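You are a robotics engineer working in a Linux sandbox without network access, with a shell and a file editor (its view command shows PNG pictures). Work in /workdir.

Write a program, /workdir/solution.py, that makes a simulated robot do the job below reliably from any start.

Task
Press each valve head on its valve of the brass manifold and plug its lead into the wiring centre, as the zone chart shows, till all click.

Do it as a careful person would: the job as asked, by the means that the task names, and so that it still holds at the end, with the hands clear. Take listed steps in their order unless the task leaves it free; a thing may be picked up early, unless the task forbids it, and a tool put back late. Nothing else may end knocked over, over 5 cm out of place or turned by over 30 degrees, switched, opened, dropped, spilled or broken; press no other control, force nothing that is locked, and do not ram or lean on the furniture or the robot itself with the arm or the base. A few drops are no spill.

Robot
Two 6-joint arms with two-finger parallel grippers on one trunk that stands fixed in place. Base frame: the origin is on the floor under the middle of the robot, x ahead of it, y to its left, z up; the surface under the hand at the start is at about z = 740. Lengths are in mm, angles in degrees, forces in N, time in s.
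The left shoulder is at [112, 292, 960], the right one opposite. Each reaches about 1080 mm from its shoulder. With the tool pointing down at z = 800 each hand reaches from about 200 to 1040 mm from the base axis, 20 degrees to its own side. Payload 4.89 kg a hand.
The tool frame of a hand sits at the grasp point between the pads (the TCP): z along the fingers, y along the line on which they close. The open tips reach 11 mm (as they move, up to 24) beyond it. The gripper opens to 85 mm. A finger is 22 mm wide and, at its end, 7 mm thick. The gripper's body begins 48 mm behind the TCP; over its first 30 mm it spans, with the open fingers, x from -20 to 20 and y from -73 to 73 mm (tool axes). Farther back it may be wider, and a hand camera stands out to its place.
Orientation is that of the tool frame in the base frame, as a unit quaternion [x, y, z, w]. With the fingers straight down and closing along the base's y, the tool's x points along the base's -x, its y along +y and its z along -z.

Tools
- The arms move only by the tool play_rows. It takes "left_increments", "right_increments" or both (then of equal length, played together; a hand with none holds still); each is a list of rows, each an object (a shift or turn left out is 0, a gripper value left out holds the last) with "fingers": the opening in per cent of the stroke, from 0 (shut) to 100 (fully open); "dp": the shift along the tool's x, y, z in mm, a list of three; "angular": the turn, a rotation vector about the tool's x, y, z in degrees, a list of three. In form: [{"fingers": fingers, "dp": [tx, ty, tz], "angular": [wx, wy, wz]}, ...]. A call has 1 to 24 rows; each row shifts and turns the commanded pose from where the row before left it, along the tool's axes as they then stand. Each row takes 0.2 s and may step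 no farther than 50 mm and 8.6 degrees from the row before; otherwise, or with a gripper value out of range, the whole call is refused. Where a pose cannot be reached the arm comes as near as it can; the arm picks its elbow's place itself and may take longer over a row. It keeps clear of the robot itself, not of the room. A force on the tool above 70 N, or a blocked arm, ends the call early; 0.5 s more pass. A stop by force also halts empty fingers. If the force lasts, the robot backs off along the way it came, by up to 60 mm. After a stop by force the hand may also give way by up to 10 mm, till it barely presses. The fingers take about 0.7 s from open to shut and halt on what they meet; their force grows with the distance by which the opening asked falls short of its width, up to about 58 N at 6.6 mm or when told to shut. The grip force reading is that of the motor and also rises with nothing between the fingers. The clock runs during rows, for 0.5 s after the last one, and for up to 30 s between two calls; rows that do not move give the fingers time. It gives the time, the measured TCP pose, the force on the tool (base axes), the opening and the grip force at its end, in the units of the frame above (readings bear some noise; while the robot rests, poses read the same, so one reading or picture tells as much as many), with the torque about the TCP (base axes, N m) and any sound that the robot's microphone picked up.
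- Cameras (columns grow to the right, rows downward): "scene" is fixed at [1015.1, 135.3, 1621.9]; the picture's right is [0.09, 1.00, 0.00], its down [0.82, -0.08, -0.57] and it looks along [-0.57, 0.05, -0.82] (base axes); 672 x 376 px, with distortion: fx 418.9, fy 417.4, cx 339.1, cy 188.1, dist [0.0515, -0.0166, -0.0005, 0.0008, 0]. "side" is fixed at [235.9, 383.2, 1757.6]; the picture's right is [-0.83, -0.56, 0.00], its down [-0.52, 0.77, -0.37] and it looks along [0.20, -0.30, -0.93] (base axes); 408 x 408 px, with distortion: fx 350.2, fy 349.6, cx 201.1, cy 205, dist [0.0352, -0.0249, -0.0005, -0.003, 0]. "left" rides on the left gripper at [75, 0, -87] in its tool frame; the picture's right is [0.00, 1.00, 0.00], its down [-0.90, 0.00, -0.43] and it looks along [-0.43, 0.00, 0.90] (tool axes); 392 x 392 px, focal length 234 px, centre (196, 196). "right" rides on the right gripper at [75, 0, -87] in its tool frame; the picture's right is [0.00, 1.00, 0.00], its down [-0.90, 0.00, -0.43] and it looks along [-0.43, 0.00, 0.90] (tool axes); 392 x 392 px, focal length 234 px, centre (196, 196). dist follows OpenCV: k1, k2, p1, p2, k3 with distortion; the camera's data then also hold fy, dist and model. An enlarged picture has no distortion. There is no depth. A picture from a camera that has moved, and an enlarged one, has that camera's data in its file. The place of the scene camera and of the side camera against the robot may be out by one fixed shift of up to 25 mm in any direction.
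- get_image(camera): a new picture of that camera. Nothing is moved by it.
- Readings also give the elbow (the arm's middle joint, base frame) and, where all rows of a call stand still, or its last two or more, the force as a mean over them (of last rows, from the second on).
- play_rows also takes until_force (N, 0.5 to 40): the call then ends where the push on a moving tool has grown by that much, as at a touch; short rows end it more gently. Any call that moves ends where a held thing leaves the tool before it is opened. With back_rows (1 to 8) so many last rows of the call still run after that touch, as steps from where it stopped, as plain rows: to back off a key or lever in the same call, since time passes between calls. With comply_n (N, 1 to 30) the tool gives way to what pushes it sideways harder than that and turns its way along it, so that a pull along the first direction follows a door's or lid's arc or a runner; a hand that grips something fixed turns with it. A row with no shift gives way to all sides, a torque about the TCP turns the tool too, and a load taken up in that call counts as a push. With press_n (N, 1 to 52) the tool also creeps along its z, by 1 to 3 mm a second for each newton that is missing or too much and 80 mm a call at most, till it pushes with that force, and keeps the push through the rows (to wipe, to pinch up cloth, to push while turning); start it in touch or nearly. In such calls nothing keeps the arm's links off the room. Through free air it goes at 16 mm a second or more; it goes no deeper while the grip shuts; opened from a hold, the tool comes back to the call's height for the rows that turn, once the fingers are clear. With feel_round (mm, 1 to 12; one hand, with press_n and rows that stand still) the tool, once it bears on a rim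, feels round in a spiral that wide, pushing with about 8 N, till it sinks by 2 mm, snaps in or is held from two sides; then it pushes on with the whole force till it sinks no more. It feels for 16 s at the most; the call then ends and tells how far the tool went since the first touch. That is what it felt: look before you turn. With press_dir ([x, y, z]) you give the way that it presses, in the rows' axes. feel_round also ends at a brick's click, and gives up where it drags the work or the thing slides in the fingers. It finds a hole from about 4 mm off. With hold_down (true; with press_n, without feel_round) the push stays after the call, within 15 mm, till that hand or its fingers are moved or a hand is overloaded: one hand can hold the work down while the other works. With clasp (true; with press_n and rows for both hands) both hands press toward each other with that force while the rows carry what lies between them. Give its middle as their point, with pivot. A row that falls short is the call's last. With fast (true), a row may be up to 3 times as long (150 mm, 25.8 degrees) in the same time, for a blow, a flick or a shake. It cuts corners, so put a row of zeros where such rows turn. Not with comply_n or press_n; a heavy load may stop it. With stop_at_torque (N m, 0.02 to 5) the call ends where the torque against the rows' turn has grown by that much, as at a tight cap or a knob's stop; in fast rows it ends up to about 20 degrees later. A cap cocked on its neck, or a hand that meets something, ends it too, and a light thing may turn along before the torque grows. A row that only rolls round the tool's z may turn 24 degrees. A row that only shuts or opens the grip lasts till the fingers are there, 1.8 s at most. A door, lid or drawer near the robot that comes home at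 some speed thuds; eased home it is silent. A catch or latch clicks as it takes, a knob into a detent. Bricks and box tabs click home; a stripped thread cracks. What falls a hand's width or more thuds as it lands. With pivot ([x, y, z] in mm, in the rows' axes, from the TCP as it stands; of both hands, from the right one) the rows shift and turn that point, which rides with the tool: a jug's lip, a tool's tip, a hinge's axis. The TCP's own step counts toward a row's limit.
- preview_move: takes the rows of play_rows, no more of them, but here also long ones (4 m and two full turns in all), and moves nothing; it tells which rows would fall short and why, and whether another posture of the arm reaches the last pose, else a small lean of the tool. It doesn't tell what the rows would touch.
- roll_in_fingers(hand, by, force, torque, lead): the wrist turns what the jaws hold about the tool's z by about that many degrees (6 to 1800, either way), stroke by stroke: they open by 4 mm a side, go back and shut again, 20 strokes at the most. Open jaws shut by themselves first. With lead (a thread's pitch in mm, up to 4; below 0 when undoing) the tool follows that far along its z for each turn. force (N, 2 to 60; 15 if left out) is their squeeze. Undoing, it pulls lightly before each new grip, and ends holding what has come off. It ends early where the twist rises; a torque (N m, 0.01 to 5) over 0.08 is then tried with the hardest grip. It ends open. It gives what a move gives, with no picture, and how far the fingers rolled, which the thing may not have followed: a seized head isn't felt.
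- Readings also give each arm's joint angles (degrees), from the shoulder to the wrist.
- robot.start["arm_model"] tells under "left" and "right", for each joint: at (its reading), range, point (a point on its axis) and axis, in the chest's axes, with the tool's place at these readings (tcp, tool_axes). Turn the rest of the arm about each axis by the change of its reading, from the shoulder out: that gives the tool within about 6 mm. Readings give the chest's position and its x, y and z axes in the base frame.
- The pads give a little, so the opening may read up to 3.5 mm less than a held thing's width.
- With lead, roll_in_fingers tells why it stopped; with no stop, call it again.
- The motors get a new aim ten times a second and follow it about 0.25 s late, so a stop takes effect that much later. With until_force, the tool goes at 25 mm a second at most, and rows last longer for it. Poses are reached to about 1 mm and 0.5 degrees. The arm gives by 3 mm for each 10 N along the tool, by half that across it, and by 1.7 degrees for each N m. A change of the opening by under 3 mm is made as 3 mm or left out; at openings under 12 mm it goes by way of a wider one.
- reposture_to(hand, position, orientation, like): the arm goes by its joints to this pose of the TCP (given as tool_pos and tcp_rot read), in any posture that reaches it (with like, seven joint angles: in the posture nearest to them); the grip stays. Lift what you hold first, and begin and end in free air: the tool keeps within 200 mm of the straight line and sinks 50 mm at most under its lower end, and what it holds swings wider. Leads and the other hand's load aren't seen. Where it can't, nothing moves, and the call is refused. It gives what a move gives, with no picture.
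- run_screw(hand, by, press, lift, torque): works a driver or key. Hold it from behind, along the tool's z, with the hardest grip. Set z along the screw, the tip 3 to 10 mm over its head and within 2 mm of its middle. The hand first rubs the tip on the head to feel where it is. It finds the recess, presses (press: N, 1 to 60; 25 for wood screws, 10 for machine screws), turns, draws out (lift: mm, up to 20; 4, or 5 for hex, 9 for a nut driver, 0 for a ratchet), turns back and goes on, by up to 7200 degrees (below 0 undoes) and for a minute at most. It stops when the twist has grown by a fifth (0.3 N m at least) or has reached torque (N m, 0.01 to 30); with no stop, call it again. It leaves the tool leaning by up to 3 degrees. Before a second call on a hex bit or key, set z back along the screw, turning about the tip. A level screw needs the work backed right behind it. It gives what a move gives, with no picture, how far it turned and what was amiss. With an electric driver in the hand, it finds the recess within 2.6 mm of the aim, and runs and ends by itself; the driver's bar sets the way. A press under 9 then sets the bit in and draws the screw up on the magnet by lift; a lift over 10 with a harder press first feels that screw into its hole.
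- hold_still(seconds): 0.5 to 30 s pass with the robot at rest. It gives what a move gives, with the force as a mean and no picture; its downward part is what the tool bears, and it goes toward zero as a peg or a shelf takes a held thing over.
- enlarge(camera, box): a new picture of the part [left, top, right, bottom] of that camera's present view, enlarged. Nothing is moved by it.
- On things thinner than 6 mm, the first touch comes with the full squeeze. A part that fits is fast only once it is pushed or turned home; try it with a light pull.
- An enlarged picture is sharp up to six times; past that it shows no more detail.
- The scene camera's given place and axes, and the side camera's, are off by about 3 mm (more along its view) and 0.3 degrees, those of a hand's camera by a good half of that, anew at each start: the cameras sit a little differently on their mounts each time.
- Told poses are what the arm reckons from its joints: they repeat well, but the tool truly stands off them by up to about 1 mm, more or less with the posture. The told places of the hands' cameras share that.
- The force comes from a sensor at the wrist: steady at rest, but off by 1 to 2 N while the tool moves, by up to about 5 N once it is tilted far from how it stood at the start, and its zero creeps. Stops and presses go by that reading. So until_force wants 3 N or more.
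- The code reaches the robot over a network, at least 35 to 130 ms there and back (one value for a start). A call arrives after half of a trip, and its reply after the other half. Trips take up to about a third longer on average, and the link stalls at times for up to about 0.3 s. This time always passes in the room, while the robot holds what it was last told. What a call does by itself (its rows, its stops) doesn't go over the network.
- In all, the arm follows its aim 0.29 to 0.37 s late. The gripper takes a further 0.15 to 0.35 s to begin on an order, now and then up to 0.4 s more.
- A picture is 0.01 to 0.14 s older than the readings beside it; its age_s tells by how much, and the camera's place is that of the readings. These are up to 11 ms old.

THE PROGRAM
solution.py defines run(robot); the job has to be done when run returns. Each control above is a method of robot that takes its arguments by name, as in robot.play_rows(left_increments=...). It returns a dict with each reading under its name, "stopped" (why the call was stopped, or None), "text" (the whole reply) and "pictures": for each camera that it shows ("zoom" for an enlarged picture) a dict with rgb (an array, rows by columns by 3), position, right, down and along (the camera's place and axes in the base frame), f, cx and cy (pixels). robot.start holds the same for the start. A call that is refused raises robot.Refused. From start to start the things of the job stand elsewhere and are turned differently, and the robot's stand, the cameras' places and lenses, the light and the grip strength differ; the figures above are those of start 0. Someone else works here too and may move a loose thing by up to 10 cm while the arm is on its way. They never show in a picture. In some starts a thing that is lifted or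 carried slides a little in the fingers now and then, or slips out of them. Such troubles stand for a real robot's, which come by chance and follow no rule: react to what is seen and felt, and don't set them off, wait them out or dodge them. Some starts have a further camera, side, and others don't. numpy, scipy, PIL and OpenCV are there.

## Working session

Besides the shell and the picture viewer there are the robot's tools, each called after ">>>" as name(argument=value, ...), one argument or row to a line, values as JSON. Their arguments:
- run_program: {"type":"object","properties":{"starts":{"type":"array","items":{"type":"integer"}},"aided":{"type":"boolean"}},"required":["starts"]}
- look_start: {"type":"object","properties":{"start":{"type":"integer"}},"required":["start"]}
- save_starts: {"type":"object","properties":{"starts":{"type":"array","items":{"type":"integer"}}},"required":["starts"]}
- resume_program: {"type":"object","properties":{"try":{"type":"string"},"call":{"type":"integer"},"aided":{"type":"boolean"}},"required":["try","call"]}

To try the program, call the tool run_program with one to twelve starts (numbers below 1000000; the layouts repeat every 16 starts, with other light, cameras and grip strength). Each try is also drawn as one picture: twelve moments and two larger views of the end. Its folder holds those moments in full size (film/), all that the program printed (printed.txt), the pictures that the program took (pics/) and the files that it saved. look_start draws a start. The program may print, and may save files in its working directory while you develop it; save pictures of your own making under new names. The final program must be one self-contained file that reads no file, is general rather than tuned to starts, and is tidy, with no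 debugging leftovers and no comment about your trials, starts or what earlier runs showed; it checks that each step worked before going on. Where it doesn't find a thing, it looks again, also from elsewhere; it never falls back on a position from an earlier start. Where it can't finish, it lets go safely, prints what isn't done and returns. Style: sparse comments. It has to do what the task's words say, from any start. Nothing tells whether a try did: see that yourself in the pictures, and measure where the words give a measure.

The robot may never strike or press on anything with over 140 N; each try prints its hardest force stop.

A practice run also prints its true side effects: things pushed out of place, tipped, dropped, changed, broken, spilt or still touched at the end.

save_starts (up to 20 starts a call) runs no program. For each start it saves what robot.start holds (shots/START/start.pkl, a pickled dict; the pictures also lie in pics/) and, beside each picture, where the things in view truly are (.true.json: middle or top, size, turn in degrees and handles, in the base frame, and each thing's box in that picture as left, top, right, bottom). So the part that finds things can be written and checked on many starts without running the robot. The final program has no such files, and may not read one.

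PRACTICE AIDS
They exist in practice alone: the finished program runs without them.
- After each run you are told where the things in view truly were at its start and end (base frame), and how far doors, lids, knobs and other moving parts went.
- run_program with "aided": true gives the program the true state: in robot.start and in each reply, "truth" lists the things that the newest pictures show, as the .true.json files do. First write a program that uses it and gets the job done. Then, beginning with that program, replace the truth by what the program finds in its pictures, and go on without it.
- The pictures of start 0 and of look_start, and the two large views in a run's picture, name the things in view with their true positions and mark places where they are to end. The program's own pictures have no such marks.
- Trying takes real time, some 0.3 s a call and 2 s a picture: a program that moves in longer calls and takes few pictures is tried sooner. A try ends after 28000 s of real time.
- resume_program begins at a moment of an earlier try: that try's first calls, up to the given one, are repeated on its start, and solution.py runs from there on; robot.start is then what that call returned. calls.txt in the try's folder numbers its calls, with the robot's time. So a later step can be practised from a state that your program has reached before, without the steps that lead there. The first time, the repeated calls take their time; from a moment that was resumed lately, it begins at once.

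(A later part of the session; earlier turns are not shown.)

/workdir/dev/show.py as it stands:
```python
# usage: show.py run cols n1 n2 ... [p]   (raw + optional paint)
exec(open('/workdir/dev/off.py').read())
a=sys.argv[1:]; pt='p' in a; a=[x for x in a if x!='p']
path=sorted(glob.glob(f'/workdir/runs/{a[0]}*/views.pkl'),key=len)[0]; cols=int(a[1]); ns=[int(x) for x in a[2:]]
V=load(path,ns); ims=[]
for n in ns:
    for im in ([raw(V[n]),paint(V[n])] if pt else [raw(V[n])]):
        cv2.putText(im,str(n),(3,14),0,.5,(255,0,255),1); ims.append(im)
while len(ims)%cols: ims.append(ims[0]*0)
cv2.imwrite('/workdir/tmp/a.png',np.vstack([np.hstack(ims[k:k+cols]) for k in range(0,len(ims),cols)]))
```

>>> run_program(
  starts=[0,2,3,4,5,6,7,8,9,12,13,14],
  aided=true,
)

```text
start 0: the program ran to its end; ended at 1244 s after 717 calls; force stops 0; side effects: none; picture: runs/016_start0/film.png
truly, at the start (base frame, mm): green valve lead middle [416.0, 373.0, 745.0]; green valve head middle [392.0, 198.0, 761.0], turned 1.0 degrees; green zone plug middle [349.0, 294.0, 748.0], turned 159.0 degrees; red valve lead middle [454.0, -135.0, 744.0]; red valve head middle [532.0, -9.0, 761.0], turned 158.0 degrees; red zone plug middle [487.0, 7.0, 748.0], turned -2.0 degrees; blue valve lead middle [298.0, -46.0, 727.0]; blue valve head middle [409.0, 109.0, 762.0], turned -21.0 degrees; blue zone plug middle [374.0, 18.0, 748.0], turned -28.0 degrees; yellow valve lead middle [434.0, 231.0, 745.0]; yellow valve head middle [315.0, 101.0, 762.0], turned 114.0 degrees; yellow zone plug middle [517.0, 166.0, 748.0], turned 175.0 degrees
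truly, at the end (base frame, mm): green valve lead middle [557.0, 75.0, 807.0]; green valve head middle [625.0, 343.0, 856.0], turned -58.0 degrees; green zone plug middle [585.0, -125.0, 785.0], turned -90.0 degrees; red valve lead middle [499.0, 65.0, 776.0]; red valve head middle [625.0, 281.0, 856.0], turned -78.0 degrees; red zone plug middle [585.0, -25.0, 784.0], turned -89.0 degrees; blue valve lead middle [489.0, 13.0, 768.0]; blue valve head middle [625.0, 219.0, 856.0], turned -60.0 degrees; blue zone plug middle [586.0, -175.0, 784.0], turned -90.0 degrees; yellow valve lead middle [470.0, 61.0, 765.0]; yellow valve head middle [625.0, 157.0, 856.0], turned -97.0 degrees; yellow zone plug middle [585.0, -75.0, 784.0], turned -91.0 degrees
Trying again: there is no room to grasp the red head
Trying again: the blue plug is held back
All heads and plugs have clicked home.

start 2: the program ran to its end; ended at 1510 s after 872 calls; force stops 0; side effects: none; picture: runs/016_start2/film.png
truly, at the start (base frame, mm): green valve lead middle [382.0, 115.0, 752.0]; green valve head middle [464.0, 34.0, 761.0], turned -88.0 degrees; green zone plug middle [458.0, 135.0, 748.0], turned 180.0 degrees; red valve lead middle [533.0, -258.0, 745.0]; red valve head middle [602.0, -151.0, 761.0], turned 12.0 degrees; red zone plug middle [552.0, -76.0, 748.0], turned 8.0 degrees; blue valve lead middle [498.0, -131.0, 746.0]; blue valve head middle [560.0, 8.0, 761.0], turned -40.0 degrees; blue zone plug middle [467.0, -58.0, 748.0], turned -5.0 degrees; yellow valve lead middle [499.0, 212.0, 745.0]; yellow valve head middle [386.0, 49.0, 761.0], turned -15.0 degrees; yellow zone plug middle [583.0, 121.0, 748.0], turned 174.0 degrees; zone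 chart middle [905.0, 17.0, 876.0], turned -96.0 degrees
truly, at the end (base frame, mm): green valve lead middle [584.0, 51.0, 806.0]; green valve head middle [675.0, 293.0, 856.0], turned -58.0 degrees; green zone plug middle [635.0, -175.0, 784.0], turned 90.0 degrees; red valve lead middle [512.0, 96.0, 771.0]; red valve head middle [675.0, 231.0, 856.0], turned -77.0 degrees; red zone plug middle [634.0, -75.0, 784.0], turned -91.0 degrees; blue valve lead middle [538.0, -54.0, 775.0]; blue valve head middle [675.0, 169.0, 856.0], turned -60.0 degrees; blue zone plug middle [636.0, -225.0, 784.0], turned -90.0 degrees; yellow valve lead middle [546.0, -25.0, 781.0]; yellow valve head middle [675.0, 107.0, 856.0], turned -91.0 degrees; yellow zone plug middle [636.0, -125.0, 784.0], turned 90.0 degrees
Trying again: a lead lies between the blue plug and its socket
Trying again: the blue plug is held back
All heads and plugs have clicked home.

start 3: the program ran to its end; ended at 1415 s after 819 calls; force stops 0; side effects: none; picture: runs/016_start3/film.png
truly, at the start (base frame, mm): green valve lead middle [451.0, 16.0, 760.0]; green valve head middle [494.0, -131.0, 766.0], turned 124.0 degrees; green zone plug middle [458.0, 84.0, 748.0], turned 180.0 degrees; red valve lead middle [569.0, -172.0, 747.0]; red valve head middle [604.0, -62.0, 761.0], turned -169.0 degrees; red zone plug middle [559.0, -79.0, 748.0], turned -8.0 degrees; blue valve lead middle [425.0, -213.0, 744.0]; blue valve head middle [346.0, -60.0, 761.0], turned -29.0 degrees; blue zone plug middle [440.0, -88.0, 748.0], turned -1.0 degrees; yellow valve lead middle [509.0, 227.0, 749.0]; yellow valve head middle [390.0, 66.0, 761.0], turned -166.0 degrees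; yellow zone plug middle [566.0, 88.0, 748.0], turned 172.0 degrees
truly, at the end (base frame, mm): green valve lead middle [585.0, -11.0, 781.0]; green valve head middle [675.0, 243.0, 856.0], turned -61.0 degrees; green zone plug middle [636.0, -225.0, 784.0], turned -90.0 degrees; red valve lead middle [538.0, -18.0, 768.0]; red valve head middle [675.0, 181.0, 856.0], turned -51.0 degrees; red zone plug middle [636.0, -125.0, 784.0], turned -90.0 degrees; blue valve lead middle [558.0, -101.0, 772.0]; blue valve head middle [675.0, 119.0, 856.0], turned -54.0 degrees; blue zone plug middle [636.0, -275.0, 784.0], turned -90.0 degrees; yellow valve lead middle [543.0, -24.0, 765.0]; yellow valve head middle [675.0, 57.0, 856.0], turned -89.0 degrees; yellow zone plug middle [634.0, -174.0, 784.0], turned -92.0 degrees
Trying again: the green head has slid too far in the fingers
Trying again: something is in the way of the yellow plug
Trying again: the yellow plug is held back
All heads and plugs have clicked home.

start 4: the program ran to its end; ended at 1129 s after 656 calls; force stops 0; side effects: none; picture: runs/016_start4/film.png
truly, at the start (base frame, mm): green valve lead middle [495.0, 274.0, 743.0]; green valve head middle [380.0, 142.0, 766.0], turned 147.0 degrees; green zone plug middle [428.0, 122.0, 748.0], turned 147.0 degrees; red valve lead middle [449.0, -174.0, 744.0]; red valve head middle [573.0, -92.0, 761.0], turned 92.0 degrees; red zone plug middle [510.0, -134.0, 748.0], turned 0.0 degrees; blue valve lead middle [307.0, -97.0, 727.0]; blue valve head middle [422.0, -74.0, 761.0], turned -103.0 degrees; blue zone plug middle [389.0, -142.0, 748.0], turned -17.0 degrees; yellow valve lead middle [559.0, 130.0, 770.0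]; yellow valve head middle [496.0, -21.0, 762.0], turned 4.0 degrees; yellow zone plug middle [505.0, 64.0, 748.0], turned -177.0 degrees; zone chart middle [809.0, -104.0, 876.0], turned -98.0 degrees
truly, at the end (base frame, mm): green valve lead middle [523.0, -48.0, 789.0]; green valve head middle [625.0, 193.0, 856.0], turned -56.0 degrees; green zone plug middle [586.0, -275.0, 784.0], turned -90.0 degrees; red valve lead middle [483.0, -50.0, 775.0]; red valve head middle [625.0, 131.0, 856.0], turned -77.0 degrees; red zone plug middle [585.0, -175.0, 784.0], turned -90.0 degrees; blue valve lead middle [482.0, -131.0, 772.0]; blue valve head middle [625.0, 69.0, 856.0], turned -59.0 degrees; blue zone plug middle [586.0, -325.0, 784.0], turned -89.0 degrees; yellow valve lead middle [495.0, -102.0, 772.0]; yellow valve head middle [625.0, 7.0, 856.0], turned -92.0 degrees; yellow zone plug middle [585.0, -225.0, 783.0], turned -90.0 degrees
All heads and plugs have clicked home.

start 5: the program ran to its end; ended at 1189 s after 687 calls; force stops 0; side effects: none; picture: runs/016_start5/film.png
truly, at the start (base frame, mm): green valve lead middle [395.0, 187.0, 748.0]; green valve head middle [418.0, 15.0, 761.0], turned -163.0 degrees; green zone plug middle [429.0, 94.0, 748.0], turned -176.0 degrees; red valve lead middle [435.0, -158.0, 745.0]; red valve head middle [503.0, -51.0, 761.0], turned 96.0 degrees; red zone plug middle [523.0, -127.0, 748.0], turned 20.0 degrees; blue valve lead middle [361.0, -231.0, 744.0]; blue valve head middle [328.0, -55.0, 761.0], turned -119.0 degrees; blue zone plug middle [425.0, -72.0, 748.0], turned -19.0 degrees; yellow valve lead middle [441.0, 221.0, 745.0]; yellow valve head middle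 [316.0, 68.0, 761.0], turned 75.0 degrees; yellow zone plug middle [519.0, 56.0, 748.0], turned 160.0 degrees; zone chart middle [835.0, -35.0, 876.0], turned -84.0 degrees
truly, at the end (base frame, mm): green valve lead middle [508.0, 6.0, 769.0]; green valve head middle [625.0, 243.0, 856.0], turned -54.0 degrees; green zone plug middle [585.0, -224.0, 784.0], turned -91.0 degrees; red valve lead middle [478.0, 20.0, 764.0]; red valve head middle [625.0, 181.0, 856.0], turned -78.0 degrees; red zone plug middle [586.0, -125.0, 784.0], turned -90.0 degrees; blue valve lead middle [521.0, -74.0, 786.0]; blue valve head middle [625.0, 119.0, 856.0], turned -57.0 degrees; blue zone plug middle [586.0, -275.0, 784.0], turned 90.0 degrees; yellow valve lead middle [540.0, 30.0, 788.0]; yellow valve head middle [625.0, 57.0, 856.0], turned -93.0 degrees; yellow zone plug middle [585.0, -174.0, 784.0], turned -91.0 degrees
Trying again: the yellow plug is held back
All heads and plugs have clicked home.

start 6: the program ran to its end; ended at 1112 s after 649 calls; force stops 0; side effects: none; picture: runs/016_start6/film.png
truly, at the start (base frame, mm): green valve lead middle [394.0, 168.0, 746.0]; green valve head middle [344.0, 11.0, 761.0], turned -13.0 degrees; green zone plug middle [421.0, 63.0, 748.0], turned 173.0 degrees; red valve lead middle [474.0, -195.0, 744.0]; red valve head middle [424.0, -24.0, 761.0], turned -179.0 degrees; red zone plug middle [500.0, -128.0, 748.0], turned -7.0 degrees; blue valve lead middle [381.0, -274.0, 744.0]; blue valve head middle [364.0, -90.0, 761.0], turned -87.0 degrees; blue zone plug middle [419.0, -128.0, 748.0], turned -14.0 degrees; yellow valve lead middle [498.0, 185.0, 745.0]; yellow valve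 head middle [494.0, 1.0, 762.0], turned 9.0 degrees; yellow zone plug middle [493.0, 90.0, 748.0], turned -177.0 degrees; zone chart middle [866.0, -30.0, 876.0], turned -91.0 degrees
truly, at the end (base frame, mm): green valve lead middle [505.0, -56.0, 785.0]; green valve head middle [625.0, 193.0, 856.0], turned -58.0 degrees; green zone plug middle [585.0, -275.0, 784.0], turned 90.0 degrees; red valve lead middle [488.0, -64.0, 772.0]; red valve head middle [625.0, 131.0, 856.0], turned -77.0 degrees; red zone plug middle [586.0, -175.0, 784.0], turned -90.0 degrees; blue valve lead middle [484.0, -136.0, 768.0]; blue valve head middle [625.0, 69.0, 856.0], turned -57.0 degrees; blue zone plug middle [585.0, -325.0, 784.0], turned -90.0 degrees; yellow valve lead middle [494.0, -78.0, 770.0]; yellow valve head middle [625.0, 7.0, 856.0], turned -92.0 degrees; yellow zone plug middle [586.0, -225.0, 784.0], turned -91.0 degrees
All heads and plugs have clicked home.

start 7: the program ran to its end; ended at 997 s after 599 calls; force stops 0; side effects: none; picture: runs/016_start7/film.png
truly, at the start (base frame, mm): green valve lead middle [456.0, 159.0, 746.0]; green valve head middle [314.0, 43.0, 761.0], turned -2.0 degrees; green zone plug middle [406.0, 27.0, 748.0], turned -180.0 degrees; red valve lead middle [500.0, -334.0, 744.0]; red valve head middle [534.0, -145.0, 761.0], turned -108.0 degrees; red zone plug middle [550.0, -206.0, 748.0], turned -7.0 degrees; blue valve lead middle [305.0, -233.0, 722.0]; blue valve head middle [424.0, -104.0, 761.0], turned 153.0 degrees; blue zone plug middle [408.0, -195.0, 748.0], turned -5.0 degrees; yellow valve lead middle [406.0, 180.0, 743.0]; yellow valve head middle [472.0, 18.0, 766.0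], turned -149.0 degrees; yellow zone plug middle [512.0, 52.0, 748.0], turned -149.0 degrees; zone chart middle [855.0, -61.0, 876.0], turned -102.0 degrees
truly, at the end (base frame, mm): green valve lead middle [510.0, -39.0, 793.0]; green valve head middle [625.0, 193.0, 856.0], turned -55.0 degrees; green zone plug middle [586.0, -275.0, 784.0], turned -90.0 degrees; red valve lead middle [490.0, -45.0, 770.0]; red valve head middle [625.0, 131.0, 856.0], turned -76.0 degrees; red zone plug middle [585.0, -175.0, 784.0], turned -90.0 degrees; blue valve lead middle [482.0, -135.0, 773.0]; blue valve head middle [625.0, 69.0, 856.0], turned -59.0 degrees; blue zone plug middle [586.0, -325.0, 784.0], turned -90.0 degrees; yellow valve lead middle [478.0, -86.0, 770.0]; yellow valve head middle [625.0, 7.0, 856.0], turned -87.0 degrees; yellow zone plug middle [586.0, -225.0, 784.0], turned -90.0 degrees
All heads and plugs have clicked home.

start 8: the program ran to its end; ended at 2050 s after 1081 calls; force stops 0; side effects: none; picture: runs/016_start8/film.png
truly, at the start (base frame, mm): green valve lead middle [442.0, 55.0, 747.0]; green valve head middle [562.0, -112.0, 761.0], turned -137.0 degrees; green zone plug middle [408.0, 134.0, 748.0], turned 180.0 degrees; red valve lead middle [475.0, -96.0, 744.0]; red valve head middle [564.0, 6.0, 761.0], turned 100.0 degrees; red zone plug middle [510.0, -34.0, 748.0], turned 0.0 degrees; blue valve lead middle [295.0, -54.0, 709.0]; blue valve head middle [390.0, 44.0, 761.0], turned -77.0 degrees; blue zone plug middle [402.0, -126.0, 748.0], turned -25.0 degrees; yellow valve lead middle [483.0, 333.0, 745.0]; yellow valve head middle [320.0, 227.0, 762.0], turned 29.0 degrees; yellow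 zone plug middle [508.0, 147.0, 748.0], turned 174.0 degrees
truly, at the end (base frame, mm): green valve lead middle [552.0, 143.0, 816.0]; green valve head middle [625.0, 293.0, 856.0], turned -59.0 degrees; green zone plug middle [482.0, -103.0, 753.0], turned 44.0 degrees; red valve lead middle [517.0, 25.0, 787.0]; red valve head middle [625.0, 231.0, 856.0], turned -76.0 degrees; red zone plug middle [586.0, -75.0, 784.0], turned -90.0 degrees; blue valve lead middle [498.0, -33.0, 789.0]; blue valve head middle [625.0, 169.0, 856.0], turned -61.0 degrees; blue zone plug middle [586.0, -225.0, 784.0], turned -90.0 degrees; yellow valve lead middle [486.0, -20.0, 785.0]; yellow valve head middle [625.0, 107.0, 856.0], turned -92.0 degrees; yellow zone plug middle [585.0, -125.0, 783.0], turned -138.0 degrees; zone chart middle [844.0, 117.0, 876.0], turned -79.0 degrees
Trying again: the red head is no longer where it was
Trying again: the yellow plug has slid too far in the fingers
Trying again: the green plug is held back
Trying again: there is no room to grasp the green plug
Trying again: the green plug is held back
Trying again: the green plug is held back
Trying again: the green plug is held back
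Trying again: the green plug is held back
EXC ^^^^^^^^^^^^^^^^^^^^^^^^^^^^^^^
  File "solution.py", line 1672, in <genexpr>
    return self.bench.claims + sum((thing.claims() for key, thing in self.things.items() if key != without), [])
                                    ^^^^^^^^^^^^
AttributeError: 'NoneType' object has no attribute 'claims'

start 9: the program ran to its end; ended at 1419 s after 828 calls; force stops 0; side effects: none; picture: runs/016_start9/film.png
truly, at the start (base frame, mm): green valve lead middle [388.0, 351.0, 744.0]; green valve head middle [317.0, 198.0, 761.0], turned -4.0 degrees; green zone plug middle [396.0, 218.0, 748.0], turned 179.0 degrees; red valve lead middle [354.0, -37.0, 742.0]; red valve head middle [395.0, 50.0, 761.0], turned 99.0 degrees; red zone plug middle [510.0, -34.0, 748.0], turned 0.0 degrees; blue valve lead middle [334.0, -122.0, 740.0]; blue valve head middle [456.0, 14.0, 761.0], turned 165.0 degrees; blue zone plug middle [408.0, -34.0, 748.0], turned 0.0 degrees; yellow valve lead middle [491.0, 294.0, 743.0]; yellow valve head middle [447.0, 134.0, 766.0], turned 159.0 degrees; yellow zone plug middle [499.0, 124.0, 748.0], turned 159.0 degrees; zone chart middle [808.0, -36.0, 876.0], turned -94.0 degrees
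truly, at the end (base frame, mm): green valve lead middle [518.0, 58.0, 776.0]; green valve head middle [625.0, 293.0, 856.0], turned -60.0 degrees; green zone plug middle [584.0, -175.0, 784.0], turned 90.0 degrees; red valve lead middle [481.0, 55.0, 768.0]; red valve head middle [625.0, 231.0, 856.0], turned -76.0 degrees; red zone plug middle [585.0, -75.0, 784.0], turned -89.0 degrees; blue valve lead middle [486.0, -36.0, 767.0]; blue valve head middle [625.0, 169.0, 856.0], turned -62.0 degrees; blue zone plug middle [586.0, -225.0, 784.0], turned -90.0 degrees; yellow valve lead middle [484.0, 6.0, 771.0]; yellow valve head middle [625.0, 107.0, 856.0], turned -92.0 degrees; yellow zone plug middle [586.0, -125.0, 784.0], turned -90.0 degrees
Trying again: the green head slipped
Trying again: something is in the way of the yellow plug
All heads and plugs have clicked home.

start 12: the program ran to its end; ended at 1061 s after 642 calls; force stops 0; side effects: none; picture: runs/016_start12/film.png
truly, at the start (base frame, mm): green valve lead middle [304.0, 111.0, 711.0]; green valve head middle [331.0, 20.0, 762.0], turned -147.0 degrees; green zone plug middle [413.0, 44.0, 748.0], turned -175.0 degrees; red valve lead middle [456.0, -243.0, 744.0]; red valve head middle [523.0, -122.0, 761.0], turned 122.0 degrees; red zone plug middle [477.0, -154.0, 748.0], turned 13.0 degrees; blue valve lead middle [363.0, -246.0, 744.0]; blue valve head middle [355.0, -72.0, 761.0], turned 135.0 degrees; blue zone plug middle [403.0, -134.0, 748.0], turned -7.0 degrees; yellow valve lead middle [571.0, 83.0, 762.0]; yellow valve head middle [502.0, 31.0, 761.0], turned -90.0 degrees; yellow zone plug middle [499.0, 105.0, 748.0], turned 170.0 degrees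; zone chart middle [849.0, 22.0, 876.0], turned -90.0 degrees
truly, at the end (base frame, mm): green valve lead middle [501.0, -56.0, 784.0]; green valve head middle [625.0, 193.0, 856.0], turned -58.0 degrees; green zone plug middle [586.0, -275.0, 784.0], turned -83.0 degrees; red valve lead middle [485.0, -58.0, 774.0]; red valve head middle [625.0, 131.0, 856.0], turned -76.0 degrees; red zone plug middle [585.0, -175.0, 784.0], turned -89.0 degrees; blue valve lead middle [478.0, -134.0, 772.0]; blue valve head middle [625.0, 69.0, 856.0], turned -61.0 degrees; blue zone plug middle [585.0, -325.0, 784.0], turned -91.0 degrees; yellow valve lead middle [514.0, -79.0, 781.0]; yellow valve head middle [625.0, 7.0, 856.0], turned -92.0 degrees; yellow zone plug middle [586.0, -225.0, 784.0], turned -90.0 degrees
All heads and plugs have clicked home.

start 13: the program ran to its end; ended at 1237 s after 728 calls; force stops 0; side effects: none; picture: runs/016_start13/film.png
truly, at the start (base frame, mm): green valve lead middle [348.0, 390.0, 743.0]; green valve head middle [363.0, 215.0, 766.0], turned -167.0 degrees; green zone plug middle [411.0, 236.0, 748.0], turned -167.0 degrees; red valve lead middle [550.0, 46.0, 765.0]; red valve head middle [563.0, -65.0, 762.0], turned 52.0 degrees; red zone plug middle [510.0, -34.0, 748.0], turned 0.0 degrees; blue valve lead middle [297.0, -110.0, 710.0]; blue valve head middle [407.0, 9.0, 761.0], turned -30.0 degrees; blue zone plug middle [421.0, -96.0, 748.0], turned -33.0 degrees; yellow valve lead middle [526.0, 243.0, 748.0]; yellow valve head middle [509.0, 64.0, 761.0], turned -158.0 degrees; yellow zone plug middle [469.0, 124.0, 748.0], turned -164.0 degrees; zone chart middle [801.0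, -33.0, 876.0], turned -88.0 degrees
truly, at the end (base frame, mm): green valve lead middle [530.0, 50.0, 787.0]; green valve head middle [625.0, 293.0, 856.0], turned -58.0 degrees; green zone plug middle [586.0, -175.0, 784.0], turned -90.0 degrees; red valve lead middle [553.0, 73.0, 785.0]; red valve head middle [625.0, 231.0, 856.0], turned -75.0 degrees; red zone plug middle [585.0, -75.0, 784.0], turned -90.0 degrees; blue valve lead middle [485.0, -35.0, 772.0]; blue valve head middle [625.0, 169.0, 856.0], turned -59.0 degrees; blue zone plug middle [586.0, -225.0, 784.0], turned -90.0 degrees; yellow valve lead middle [488.0, 5.0, 763.0]; yellow valve head middle [625.0, 107.0, 856.0], turned -91.0 degrees; yellow zone plug middle [584.0, -125.0, 784.0], turned -90.0 degrees
All heads and plugs have clicked home.

start 14: the program ran to its end; ended at 1226 s after 733 calls; force stops 0; side effects: none; picture: runs/016_start14/film.png
truly, at the start (base frame, mm): green valve lead middle [344.0, 176.0, 703.0]; green valve head middle [392.0, 111.0, 762.0], turned -135.0 degrees; green zone plug middle [475.0, 152.0, 748.0], turned -149.0 degrees; red valve lead middle [557.0, -199.0, 746.0]; red valve head middle [579.0, -17.0, 761.0], turned 117.0 degrees; red zone plug middle [597.0, -113.0, 748.0], turned 24.0 degrees; blue valve lead middle [389.0, -237.0, 744.0]; blue valve head middle [421.0, -62.0, 761.0], turned 138.0 degrees; blue zone plug middle [440.0, -191.0, 748.0], turned -32.0 degrees; yellow valve lead middle [509.0, 192.0, 744.0]; yellow valve head middle [443.0, 20.0, 761.0], turned -76.0 degrees; yellow zone plug middle [553.0, 74.0, 748.0], turned 175.0 degrees
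truly, at the end (base frame, mm): green valve lead middle [580.0, -25.0, 798.0]; green valve head middle [675.0, 243.0, 856.0], turned -58.0 degrees; green zone plug middle [636.0, -225.0, 784.0], turned -90.0 degrees; red valve lead middle [570.0, 57.0, 782.0]; red valve head middle [675.0, 181.0, 856.0], turned -74.0 degrees; red zone plug middle [634.0, -125.0, 784.0], turned -90.0 degrees; blue valve lead middle [553.0, -92.0, 778.0]; blue valve head middle [675.0, 119.0, 856.0], turned -61.0 degrees; blue zone plug middle [635.0, -275.0, 784.0], turned 90.0 degrees; yellow valve lead middle [541.0, -36.0, 774.0]; yellow valve head middle [675.0, 57.0, 856.0], turned -91.0 degrees; yellow zone plug middle [635.0, -175.0, 785.0], turned -90.0 degrees
Trying again: a lead lies between the yellow plug and its socket
Trying again: the green plug is held back
All heads and plugs have clicked home.
```

```bash
cd /workdir && cp -r src tmp/src_v16; sed -n '/=== .* plug/,$p' runs/016_start8/log.txt | cut -c1-170 | grep -v '^  File\|^    ' 
```

```text
======== @464 v99 plug red
find @474 v102 red plug [550.1  -8.2 748. ] tilt 90 ax 41 ex 0 m 0.88 err [ 0.1 -0.2  0. ] T90/-49.0 
run @475 v102 [538.4 -18.3 772.1] left fit cost 15 open 34 tilt 30->30 goal [583.8 -75.1 784.4]
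sight_hold @485 v104 d [ 0. -0.  0.] ang 1.7 c 0.68 w 16.0 | nominal err [-0.4  0.1  0.2] T90/-90.0 | seen err [-0.4  0.1  0.2] T 
   heard @499 snap [-15.7   2.    2.9]
press @499 v104 True off [ 1.5 -0.  -0.1] F [-15.7   2.    2.9] 
survey @516 v108 gp [449 152 748] t90; bp [ 415 -131  748] t90; yp [524 128 751] t84 
======== @516 v108 plug yellow
find @526 v111 yellow plug [524.4 127.7 748. ] tilt 90 ax -114 ex 0 m 0.90 err [-0.6 -1.3  0. ] T90/155.0 
run @527 v111 [522.1 122.6 768.9] left lay cost 99 open 25 tilt 15->15 goal [479.7  54.5 748. ]
sight_hold @538 v113 d [ 0.7 -0.1  0.3] ang -13.3 c 0.67 w 16.0 | nominal err [-0.2 -0.1 -0.1] T90/-100.0 | seen err [ 0.5 -0.3  0.1] T 
   stop @542 row 8 (left hand): touch [-0.5  0.2  2. ]
SETBACK @545 v113 the yellow plug has slid too far in the fingers
survey @558 v117 bp [ 415 -130  748] t90; yp [528 121 752] t91; gp [478 194 748] t0 ![454.0, 146.0, 748.0] GUESS 
======== @558 v117 plug yellow
find @568 v120 yellow plug [528.8 120.8 750.8] tilt 90 ax -106 ex 164 m 0.88 err [-0.2 -1.2  0.8] T90/164.0 
run @569 v120 [523.1 129.2 773.1] left fit cost 53 open 25 tilt 23->12 goal [ 583.9 -125.1  784.4]
sight_hold @579 v122 d [-0.5  0.  -0.5] ang -0.3 c 0.66 w 16.0 | nominal err [ 0.4  0.1 -0.1] T91/-121.0 | seen err [-0.1  0.1 -0.6] T 
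   heard @592 snap [-9.7  0.3 -1.4]
press @592 v122 True off [ 2.  -0.2 -0.7] F [-9.7  0.3 -1.4] 
survey @609 v126 bp [ 415 -130  748] t90; gp [502 191 748] t0 ![457.0, 142.0, 748.0] GUESS 
======== @609 v126 plug blue
find @620 v129 blue plug [ 415.6 -131.2  748. ] tilt 90 ax -17 ex 0 m 0.84 err [-0.4 -1.2  0. ] T90/-106.0 
run @621 v129 [ 400.8 -126.7  772.1] left fit cost 13 open 34 tilt 30->30 goal [ 584.2 -225.1  784.4]
sight_hold @631 v131 d [0.1 0.  0.2] ang 0.9 c 0.62 w 16.0 | nominal err [ 0.1  0.3 -0.8] T90/-90.0 | seen err [ 0.2  0.3 -0.6] T 
   heard @646 snap [-19.5   3.1   3.1]
press @646 v131 True off [2.2 0.1 0. ] F [-19.5   3.1   3.1] 
survey @663 v135 gp [466 132 748] t90 
======== @663 v135 plug green
find @673 v138 green plug [465.5 131.1 748. ] tilt 90 ax -70 ex 0 m 0.79 err [-0.5 -0.9  0. ] T90/20.0 
run @674 v138 [458.  151.9 771. ] left fit cost 32 open 34 tilt 42->42 goal [ 584.  -175.1  784.4]
   stop @681 row 16 (left hand): touch [0.  4.3 0.7]
   stop @685 row 8 (left hand): touch [-0.5  0.1  2.3]
SETBACK @688 v139 the green plug is held back
survey @702 v143 gp [634 251 748] t0 ![463.0, 131.0, 750.0] GUESS 
======== @702 v143 plug green
find @712 v146 None 
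SETBACK @712 v146 there is no room to grasp the green plug
survey @725 v150 gp [462 130 748] t90 
======== @725 v150 plug green
find @735 v153 green plug [462.8 129.6 750.5] tilt 87 ax -73 ex -174 m 0.74 err [-0.2 -1.4  0.5] T90/19.0 
run @736 v153 [453.7 138.8 773.4] left fit cost 61 open 34 tilt 27->20 goal [ 584.  -175.1  784.4]
   stop @744 row 16 (left hand): touch [1.  7.4 0.9]
   stop @747 row 8 (left hand): touch [-0.8  0.6  1.4]
SETBACK @750 v154 the green plug is held back
survey @763 v158 gp [462 130 753] t58 
======== @763 v158 plug green
find @773 v161 green plug [463.  129.7 750.4] tilt 91 ax -73 ex -160 m 0.54 err [ 0.  -1.3  0.4] T90/19.0 
run @774 v161 [457.4 127.7 771.4] left lay cost 94 open 34 tilt 16->0 goal [459.7  94.5 748. ]
sight_hold @784 v163 d [-0.7 -0.1 -0.5] ang 1.0 c 0.65 w 16.0 | nominal err [ 0.5 -0.1  0.3] T90/100.0 | seen err [-0.2 -0.2 -0.2] T 
   stop @786 row 12 (left hand): touch [-1.1  0.6  1.8]
find @798 v166 green plug [458.   86.6 750.2] tilt 86 ax -19 ex -119 m 0.76 err [ 0.  -1.4  0.2] T90/73.0 
run @799 v166 [429.4 104.3 772.3] left tow cost 129 open 18 tilt 0->0 goal [378.7  29.4 785. ]
grip @803 v166 w 2.5 z 768.1 
survey @821 v170 gp [405  48 748] t90 
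======== @821 v170 plug green
find @830 v173 green plug [404.9  47.7 750.6] tilt 90 ax -52 ex -144 m 0.71 err [-1.1 -1.3  0.6] T90/40.0 
run @831 v173 [387.8  62.7 773. ] right fit cost 115 open 34 tilt 44->42 goal [ 584.  -175.1  784.4]
   stop @838 row 12 (right hand): touch [ 1.7  6.3 -0.9]
   stop @842 row 8 (right hand): touch [-0.2 -0.2  2.4]
SETBACK @845 v174 the green plug is held back
survey @858 v178 gp [404  48 748] t90 
======== @858 v178 plug green
find @868 v181 green plug [404.   47.7 748. ] tilt 90 ax -55 ex 0 m 0.71 err [-1.  -1.3 -2. ] T90/38.0 
run @869 v181 [400.6  52.5 768.6] right lay cost 111 open 34 tilt 12->12 goal [419.7  74.5 748. ]
sight_hold @879 v183 d [-0.1 -0.  -0.1] ang 0.1 c 0.61 w 16.5 | nominal err [ 0.1 -0.6 -0.9] T90/100.0 | seen err [-0.  -0.6 -1. ] T 
   stop @881 row 12 (right hand): touch [0.  0.4 2.3]
find @895 v186 green plug [424.7  72.1 748. ] tilt 90 ax -23 ex 0 m 0.67 err [-0.3 -1.9 -2. ] T90/70.0 
run @896 v186 [410.6  78.2 772.1] left fit cost 118 open 34 tilt 30->30 goal [ 584.  -175.1  784.4]
   stop @903 row 13 (left hand): touch [1.  7.2 0. ]
   stop @907 row 8 (left hand): touch [-1.1 -0.2  1.8]
SETBACK @910 v187 the green plug is held back
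survey @923 v191 gp [424  69 751] t94 
======== @923 v191 plug green
find @933 v194 green plug [424.5  67.7 751.1] tilt 86 ax -30 ex -133 m 0.57 err [-0.5 -1.3  1.1] T90/63.0 
run @934 v194 [414.7  66.5 773.6] left lay cost 156 open 34 tilt 21->12 goal [429.7  64.5 748. ]
sight_hold @944 v196 d [-1.1  0.2 -1.2] ang 4.1 c 0.62 w 16.0 | nominal err [ 0.2 -0.8  1.5] T86/80.0 | seen err [-0.9 -0.6  0.3] T 
   stop @946 row 11 (left hand): touch [-0.6 -0.2  2.5]
find @958 v199 green plug [429.8  61.1 750.4] tilt 89 ax -20 ex -113 m 0.62 err [-0.2 -0.9  0.4] T90/71.0 
run @959 v199 [409.   97.4 766.5] left tow cost 161 open 18 tilt 0->0 goal [ 417.5 -177.8  785. ]
   stop @963 row 5 (left hand): touch [-1.1 -0.1  2.4]
grip @965 v199 w 2.0 z 764.4 
   stop @966 row 12 (left hand): touch [1.5 3.3 2.2]
survey @984 v203 gp [427 -65 754] t101 
======== @984 v203 plug green
find @993 v206 green plug [427.1 -65.1 755.4] tilt 108 ax 134 ex 61 m 0.82 err [-0.9 -1.1  0.4] T109/62.0 
run @994 v206 [446.1 -60.  776.2] right fit cost 262 open 25 tilt 43->30 goal [ 584.  -175.1  784.4]
   stop @1001 row 19 (right hand): touch [-0.5  6.4  0.4]
   stop @1004 row 8 (right hand): touch [-1.3 -1.2  1.5]
SETBACK @1007 v207 the green plug is held back
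survey @1021 v211 gp [429 -62 754] t87 
======== @1021 v211 plug green
find @1032 v214 green plug [429.3 -62.1 755.5] tilt 88 ax 122 ex 31 m 0.82 err [ 0.3 -0.1  1.5] T85/27.0 
run @1033 v214 [420.8 -30.7 780.1] right tow cost 211 open 18 tilt 0->0 goal [ 412.8 -188.1  785. ]
   stop @1036 row 5 (right hand): touch [-0.6  0.6  3. ]
grip @1038 v214 w 2.8 z 777.8 
   stop @1039 row 6 (right hand): touch [1.  1.7 0.9]
   heard @1043 thud [-0.9 -0.5  0.5]
survey @1055 v218 gp [466 -92 755] t106 
======== @1055 v218 plug green
find @1064 v221 green plug [466.7 -92.  754.1] tilt 106 ax 92 ex 31 m 0.79 err [-0.3 -1.  -1.9] T116/48.0 
run @1065 v221 [475.4 -50.6 772.3] left tow cost 239 open 18 tilt 0->0 goal [ 419.5 -220.6  785. ]
grip @1070 v221 w 2.8 z 767.7 
   stop @1071 row 7 (left hand): touch [0.7 2.4 0.9]
Traceback (most recent call last):
AttributeError: 'NoneType' object has no attribute 'claims'

calls 1081 views 223
```

```bash
cd /workdir && for s in 0 2 3 5 9 14; do echo "## $s"; grep -B6 '^SETBACK' runs/016_start$s/log.txt | grep -v '^survey\|^press\|heard' | cut -c1-150; done; grep -A14 FORCED runs/016_start2/log.txt | cut -c1-150
```

```text
## 0
run @187 v47 [530.1  -8.6 766.1] left lay cost 219 open 70 tilt 15->0 goal [524.  -85.2 761.3]
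sight_hold @197 v49 d [-0.5 -0.1  0.3] ang 0.0 c 0.72 w 52.0 | nominal err [-0.4 -0.1 -0.3] T91/18.0 | seen err [-0.9 -0.2 -0. ] T 
   stop @199 row 12 (left hand): touch [1.2 0.5 1.3]
find @211 v52 red head [518.5 -82.8 761.3] tilt 90 ax 67 ex 157 m 0.89 err [-0.5  0.2 -0.7] T90/157.0 
feasible @211 v52 NO 
feasible @211 v52 NO 
SETBACK @211 v52 there is no room to grasp the red head
--
======== @563 v116 plug blue
find @574 v119 blue plug [465.1  12.5 748. ] tilt 90 ax 5 ex 0 m 0.87 err [-0.9 -0.5  0. ] T90/-85.0 
run @575 v119 [449.8  11.1 772.1] left fit cost 88 open 34 tilt 30->30 goal [ 585.  -175.2  784.4]
   stop @582 row 9 (left hand): touch [ 2.7  6.  -2.6]
   stop @586 row 8 (left hand): touch [1.7 0.7 1.7]
SETBACK @589 v120 the blue plug is held back
## 2
======== @559 v114 plug blue
find @569 v117 blue plug [587.6  76.6 748. ] tilt 90 ax -15 ex 0 m 0.82 err [0.6 0.6 0. ] T90/-106.0 
run @570 v117 [581.3  78.4 771.6] left fit cost 35 open 34 tilt 12->12 goal [ 635.5 -224.4  784.4]
sight_hold @580 v119 d [-0.3  0.  -0.4] ang 0.8 c 0.67 w 16.0 | nominal err [ 0.4 -0.4 -0.2] T90/-90.0 | seen err [ 0.  -0.4 -0.6] T 
socket_crossed @580 v119 YES 
   stop @584 row 8 (left hand): touch [-1.   1.1  1.2]
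SETBACK @587 v119 a lead lies between the blue plug and its socket
--
======== @792 v158 plug blue
find @801 v161 blue plug [ 635.8 -224.2  784.4] tilt 92 ax -1 ex 67 m 0.80 err [-0.2  0.8  0.4] T90/-91.0 
run @802 v161 [ 617.  -222.2  804.9] right lay cost 89 open 34 tilt 40->42 goal [ 567.1 -264.4  748. ]
   stop @808 row 1 (right hand): touch [-1.   3.1  0.3]
   stop @809 row 1 (right hand): touch [-4.   3.9 -1.9]
   stop @810 row 2 (right hand): touch [-2.1  3.6  0. ]
SETBACK @813 v162 the blue plug is held back
## 3
sight_hold @382 v82 d [ 0.  -0.6 -1.6] ang -1.1 c 0.00 w 41.9 | nominal err [-0.2  0.1  4.4] T90/-180.0 | seen err [-0.2 -0.5  2.7] T 
   stop @384 row 7 (right hand): touch [-0.2  0.4  1.4]
find @398 v85 green head [ 495.9 -114.3  761.3] tilt 90 ax 83 ex 173 m 0.80 err [-0.1  0.7 -0.7] T90/-7.0 
run @399 v85 [ 497.2 -104.3  769.7] left stand cost 155 open 61 tilt 40->50 goal [467.4 -93.8 766. ]
sight_hold @409 v87 d [ 0.   1.9 -1.2] ang 6.3 c 0.69 w 41.9 | nominal err [ 0.  -1.9 -0. ] T4/-57.0 | seen err [ 0.  -0.  -1.2] T 
   stop @413 row 8 (left hand): touch [ 0.5  0.7 -0.6]
SETBACK @416 v87 the green head has slid too far in the fingers
--
======== @560 v114 plug yellow
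find @569 v117 yellow plug [569.   88.8 748. ] tilt 90 ax -111 ex 0 m 0.88 err [-0.   1.8  0. ] T90/159.0 
run @570 v117 [572.7  98.4 772.2] right fit cost 97 open 34 tilt 20->20 goal [ 635.8 -173.   784.4]
   stop @575 row 13 (right hand): touch [-0.7 -0.4  1.7]
SETBACK @578 v118 something is in the way of the yellow plug
======== @593 v122 plug yellow
find @602 v125 yellow plug [572.9  77.7 748. ] tilt 90 ax -118 ex 0 m 0.89 err [-0.1 -0.3  0. ] T90/152.0 
run @603 v125 [576.   83.5 771.6] left fit cost 166 open 25 tilt 12->12 goal [ 635.8 -173.   784.4]
   stop @610 row 8 (left hand): touch [ 2.4  4.  -2.3]
   stop @614 row 8 (left hand): touch [0.8 0.1 2.4]
SETBACK @617 v126 the yellow plug is held back
## 5
======== @460 v95 plug yellow
find @469 v98 yellow plug [519.9  56.  748. ] tilt 90 ax -120 ex 0 m 0.88 err [-0.1  0.   0. ] T90/150.0 
run @470 v98 [523.1  61.7 771.6] left fit cost 106 open 34 tilt 12->12 goal [ 585.3 -174.5  784.4]
   stop @478 row 15 (left hand): touch [ 0.   2.5 -1.8]
   stop @481 row 8 (left hand): touch [ 0.   0.5 -0.4]
SETBACK @484 v99 the yellow plug is held back
## 9
__init__ @87 v26 (array([624.7, 199.7, 740. ]), array([ 599.8, -150.6,  740. ]), array([817.7, -37. , 879. ]), np.float64(289.9500000000006), np.float
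======== @101 v30 head green
find @111 v33 green head [317.  198.1 761.3] tilt 90 ax -93 ex -3 m 0.87 err [-0.   0.1  0.3] T90/-4.0 
run @112 v33 [316.  182.  769.7] left stand cost 130 open 61 tilt 40->50 goal [490.  324.5 766. ]
   stop @118 row 4 (left hand): the held thing left the tool [-0.5  0.2  0.4]
SETBACK @121 v34 the green head slipped
--
======== @500 v103 plug yellow
find @510 v106 yellow plug [499.7 122.7 748. ] tilt 90 ax -114 ex 0 m 0.86 err [ 0.7 -0.3  0. ] T90/156.0 
run @511 v106 [502.4 128.7 771.6] right fit cost 95 open 34 tilt 12->12 goal [ 585.8 -125.6  784.4]
   stop @516 row 12 (right hand): touch [1.3 0.1 2.2]
SETBACK @519 v107 something is in the way of the yellow plug
## 14
======== @461 v95 plug yellow
find @471 v98 yellow plug [553.9  74.7 748. ] tilt 90 ax -96 ex 0 m 0.85 err [0.9 0.7 0. ] T90/174.0 
run @472 v98 [555.5  90.  772.1] left fit cost 21 open 25 tilt 30->30 goal [ 634.2 -174.6  784.4]
sight_hold @482 v100 d [0.4 0.  0.8] ang -4.9 c 0.59 w 16.0 | nominal err [0.7 1.1 0.2] T90/-90.0 | seen err [1.2 1.1 1. ] T90/ 
socket_crossed @482 v100 YES 
   stop @486 row 8 (left hand): touch [ 0.9  0.4 -0.2]
SETBACK @489 v100 a lead lies between the yellow plug and its socket
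--
sight_hold @634 v127 d [-0.3 -0.1 -0.2] ang 2.8 c 0.58 w 16.0 | nominal err [0.9 0.7 0.1] T90/-80.0 | seen err [ 0.6  0.6 -0.1] T 
   stop @636 row 12 (left hand): touch [ 0.3  1.1 -0.7]
find @648 v130 green plug [466.8  96.9 748. ] tilt 90 ax -38 ex 0 m 0.89 err [-0.2  0.9  0. ] T90/-129.0 
run @649 v130 [454.7 106.5 772.1] left fit cost 88 open 34 tilt 30->30 goal [ 634.3 -224.6  784.4]
   stop @656 row 4 (left hand): touch [ 5.9  7.2 -2.8]
   stop @659 row 8 (left hand): touch [ 1.5  2.4 -0.7]
SETBACK @662 v131 the green plug is held back
FORCED REPRESS
survey @746 v150 rh [676 232 858] t6; bp [ 636 -224  787] t82 
======== @746 v150 head red
find @756 v153 red head [676.2 231.5 856.2] tilt 3 ax -171 ex -170 m 0.85 err [1.2 0.5 0.2] T0/-77.0 
run @757 v153 [675.1 231.3 875.2] left fit cost 45 open 61 tilt 3->0 goal [674.8 231.6 856. ]
press @773 v154 True off [-0.2 -0.5  0. ] F [-6.9  1.7 42.5] 
survey @792 v158 bp [ 636 -224  786] t80 
======== @792 v158 plug blue
find @801 v161 blue plug [ 635.8 -224.2  784.4] tilt 92 ax -1 ex 67 m 0.80 err [-0.2  0.8  0.4] T90/-91.0 
run @802 v161 [ 617.  -222.2  804.9] right lay cost 89 open 34 tilt 40->42 goal [ 567.1 -264.4  748. ]
   stop @808 row 1 (right hand): touch [-1.   3.1  0.3]
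   stop @809 row 1 (right hand): touch [-4.   3.9 -1.9]
   stop @810 row 2 (right hand): touch [-2.1  3.6  0. ]
SETBACK @813 v162 the blue plug is held back
survey @829 v166 bp [ 636 -224  785] t89 
```

```bash
cd /workdir && python3 dev/show.py 016_start8 4 132 133 136 138 159 167 171 173 199 204 211 219
```

```text
(no output)
```

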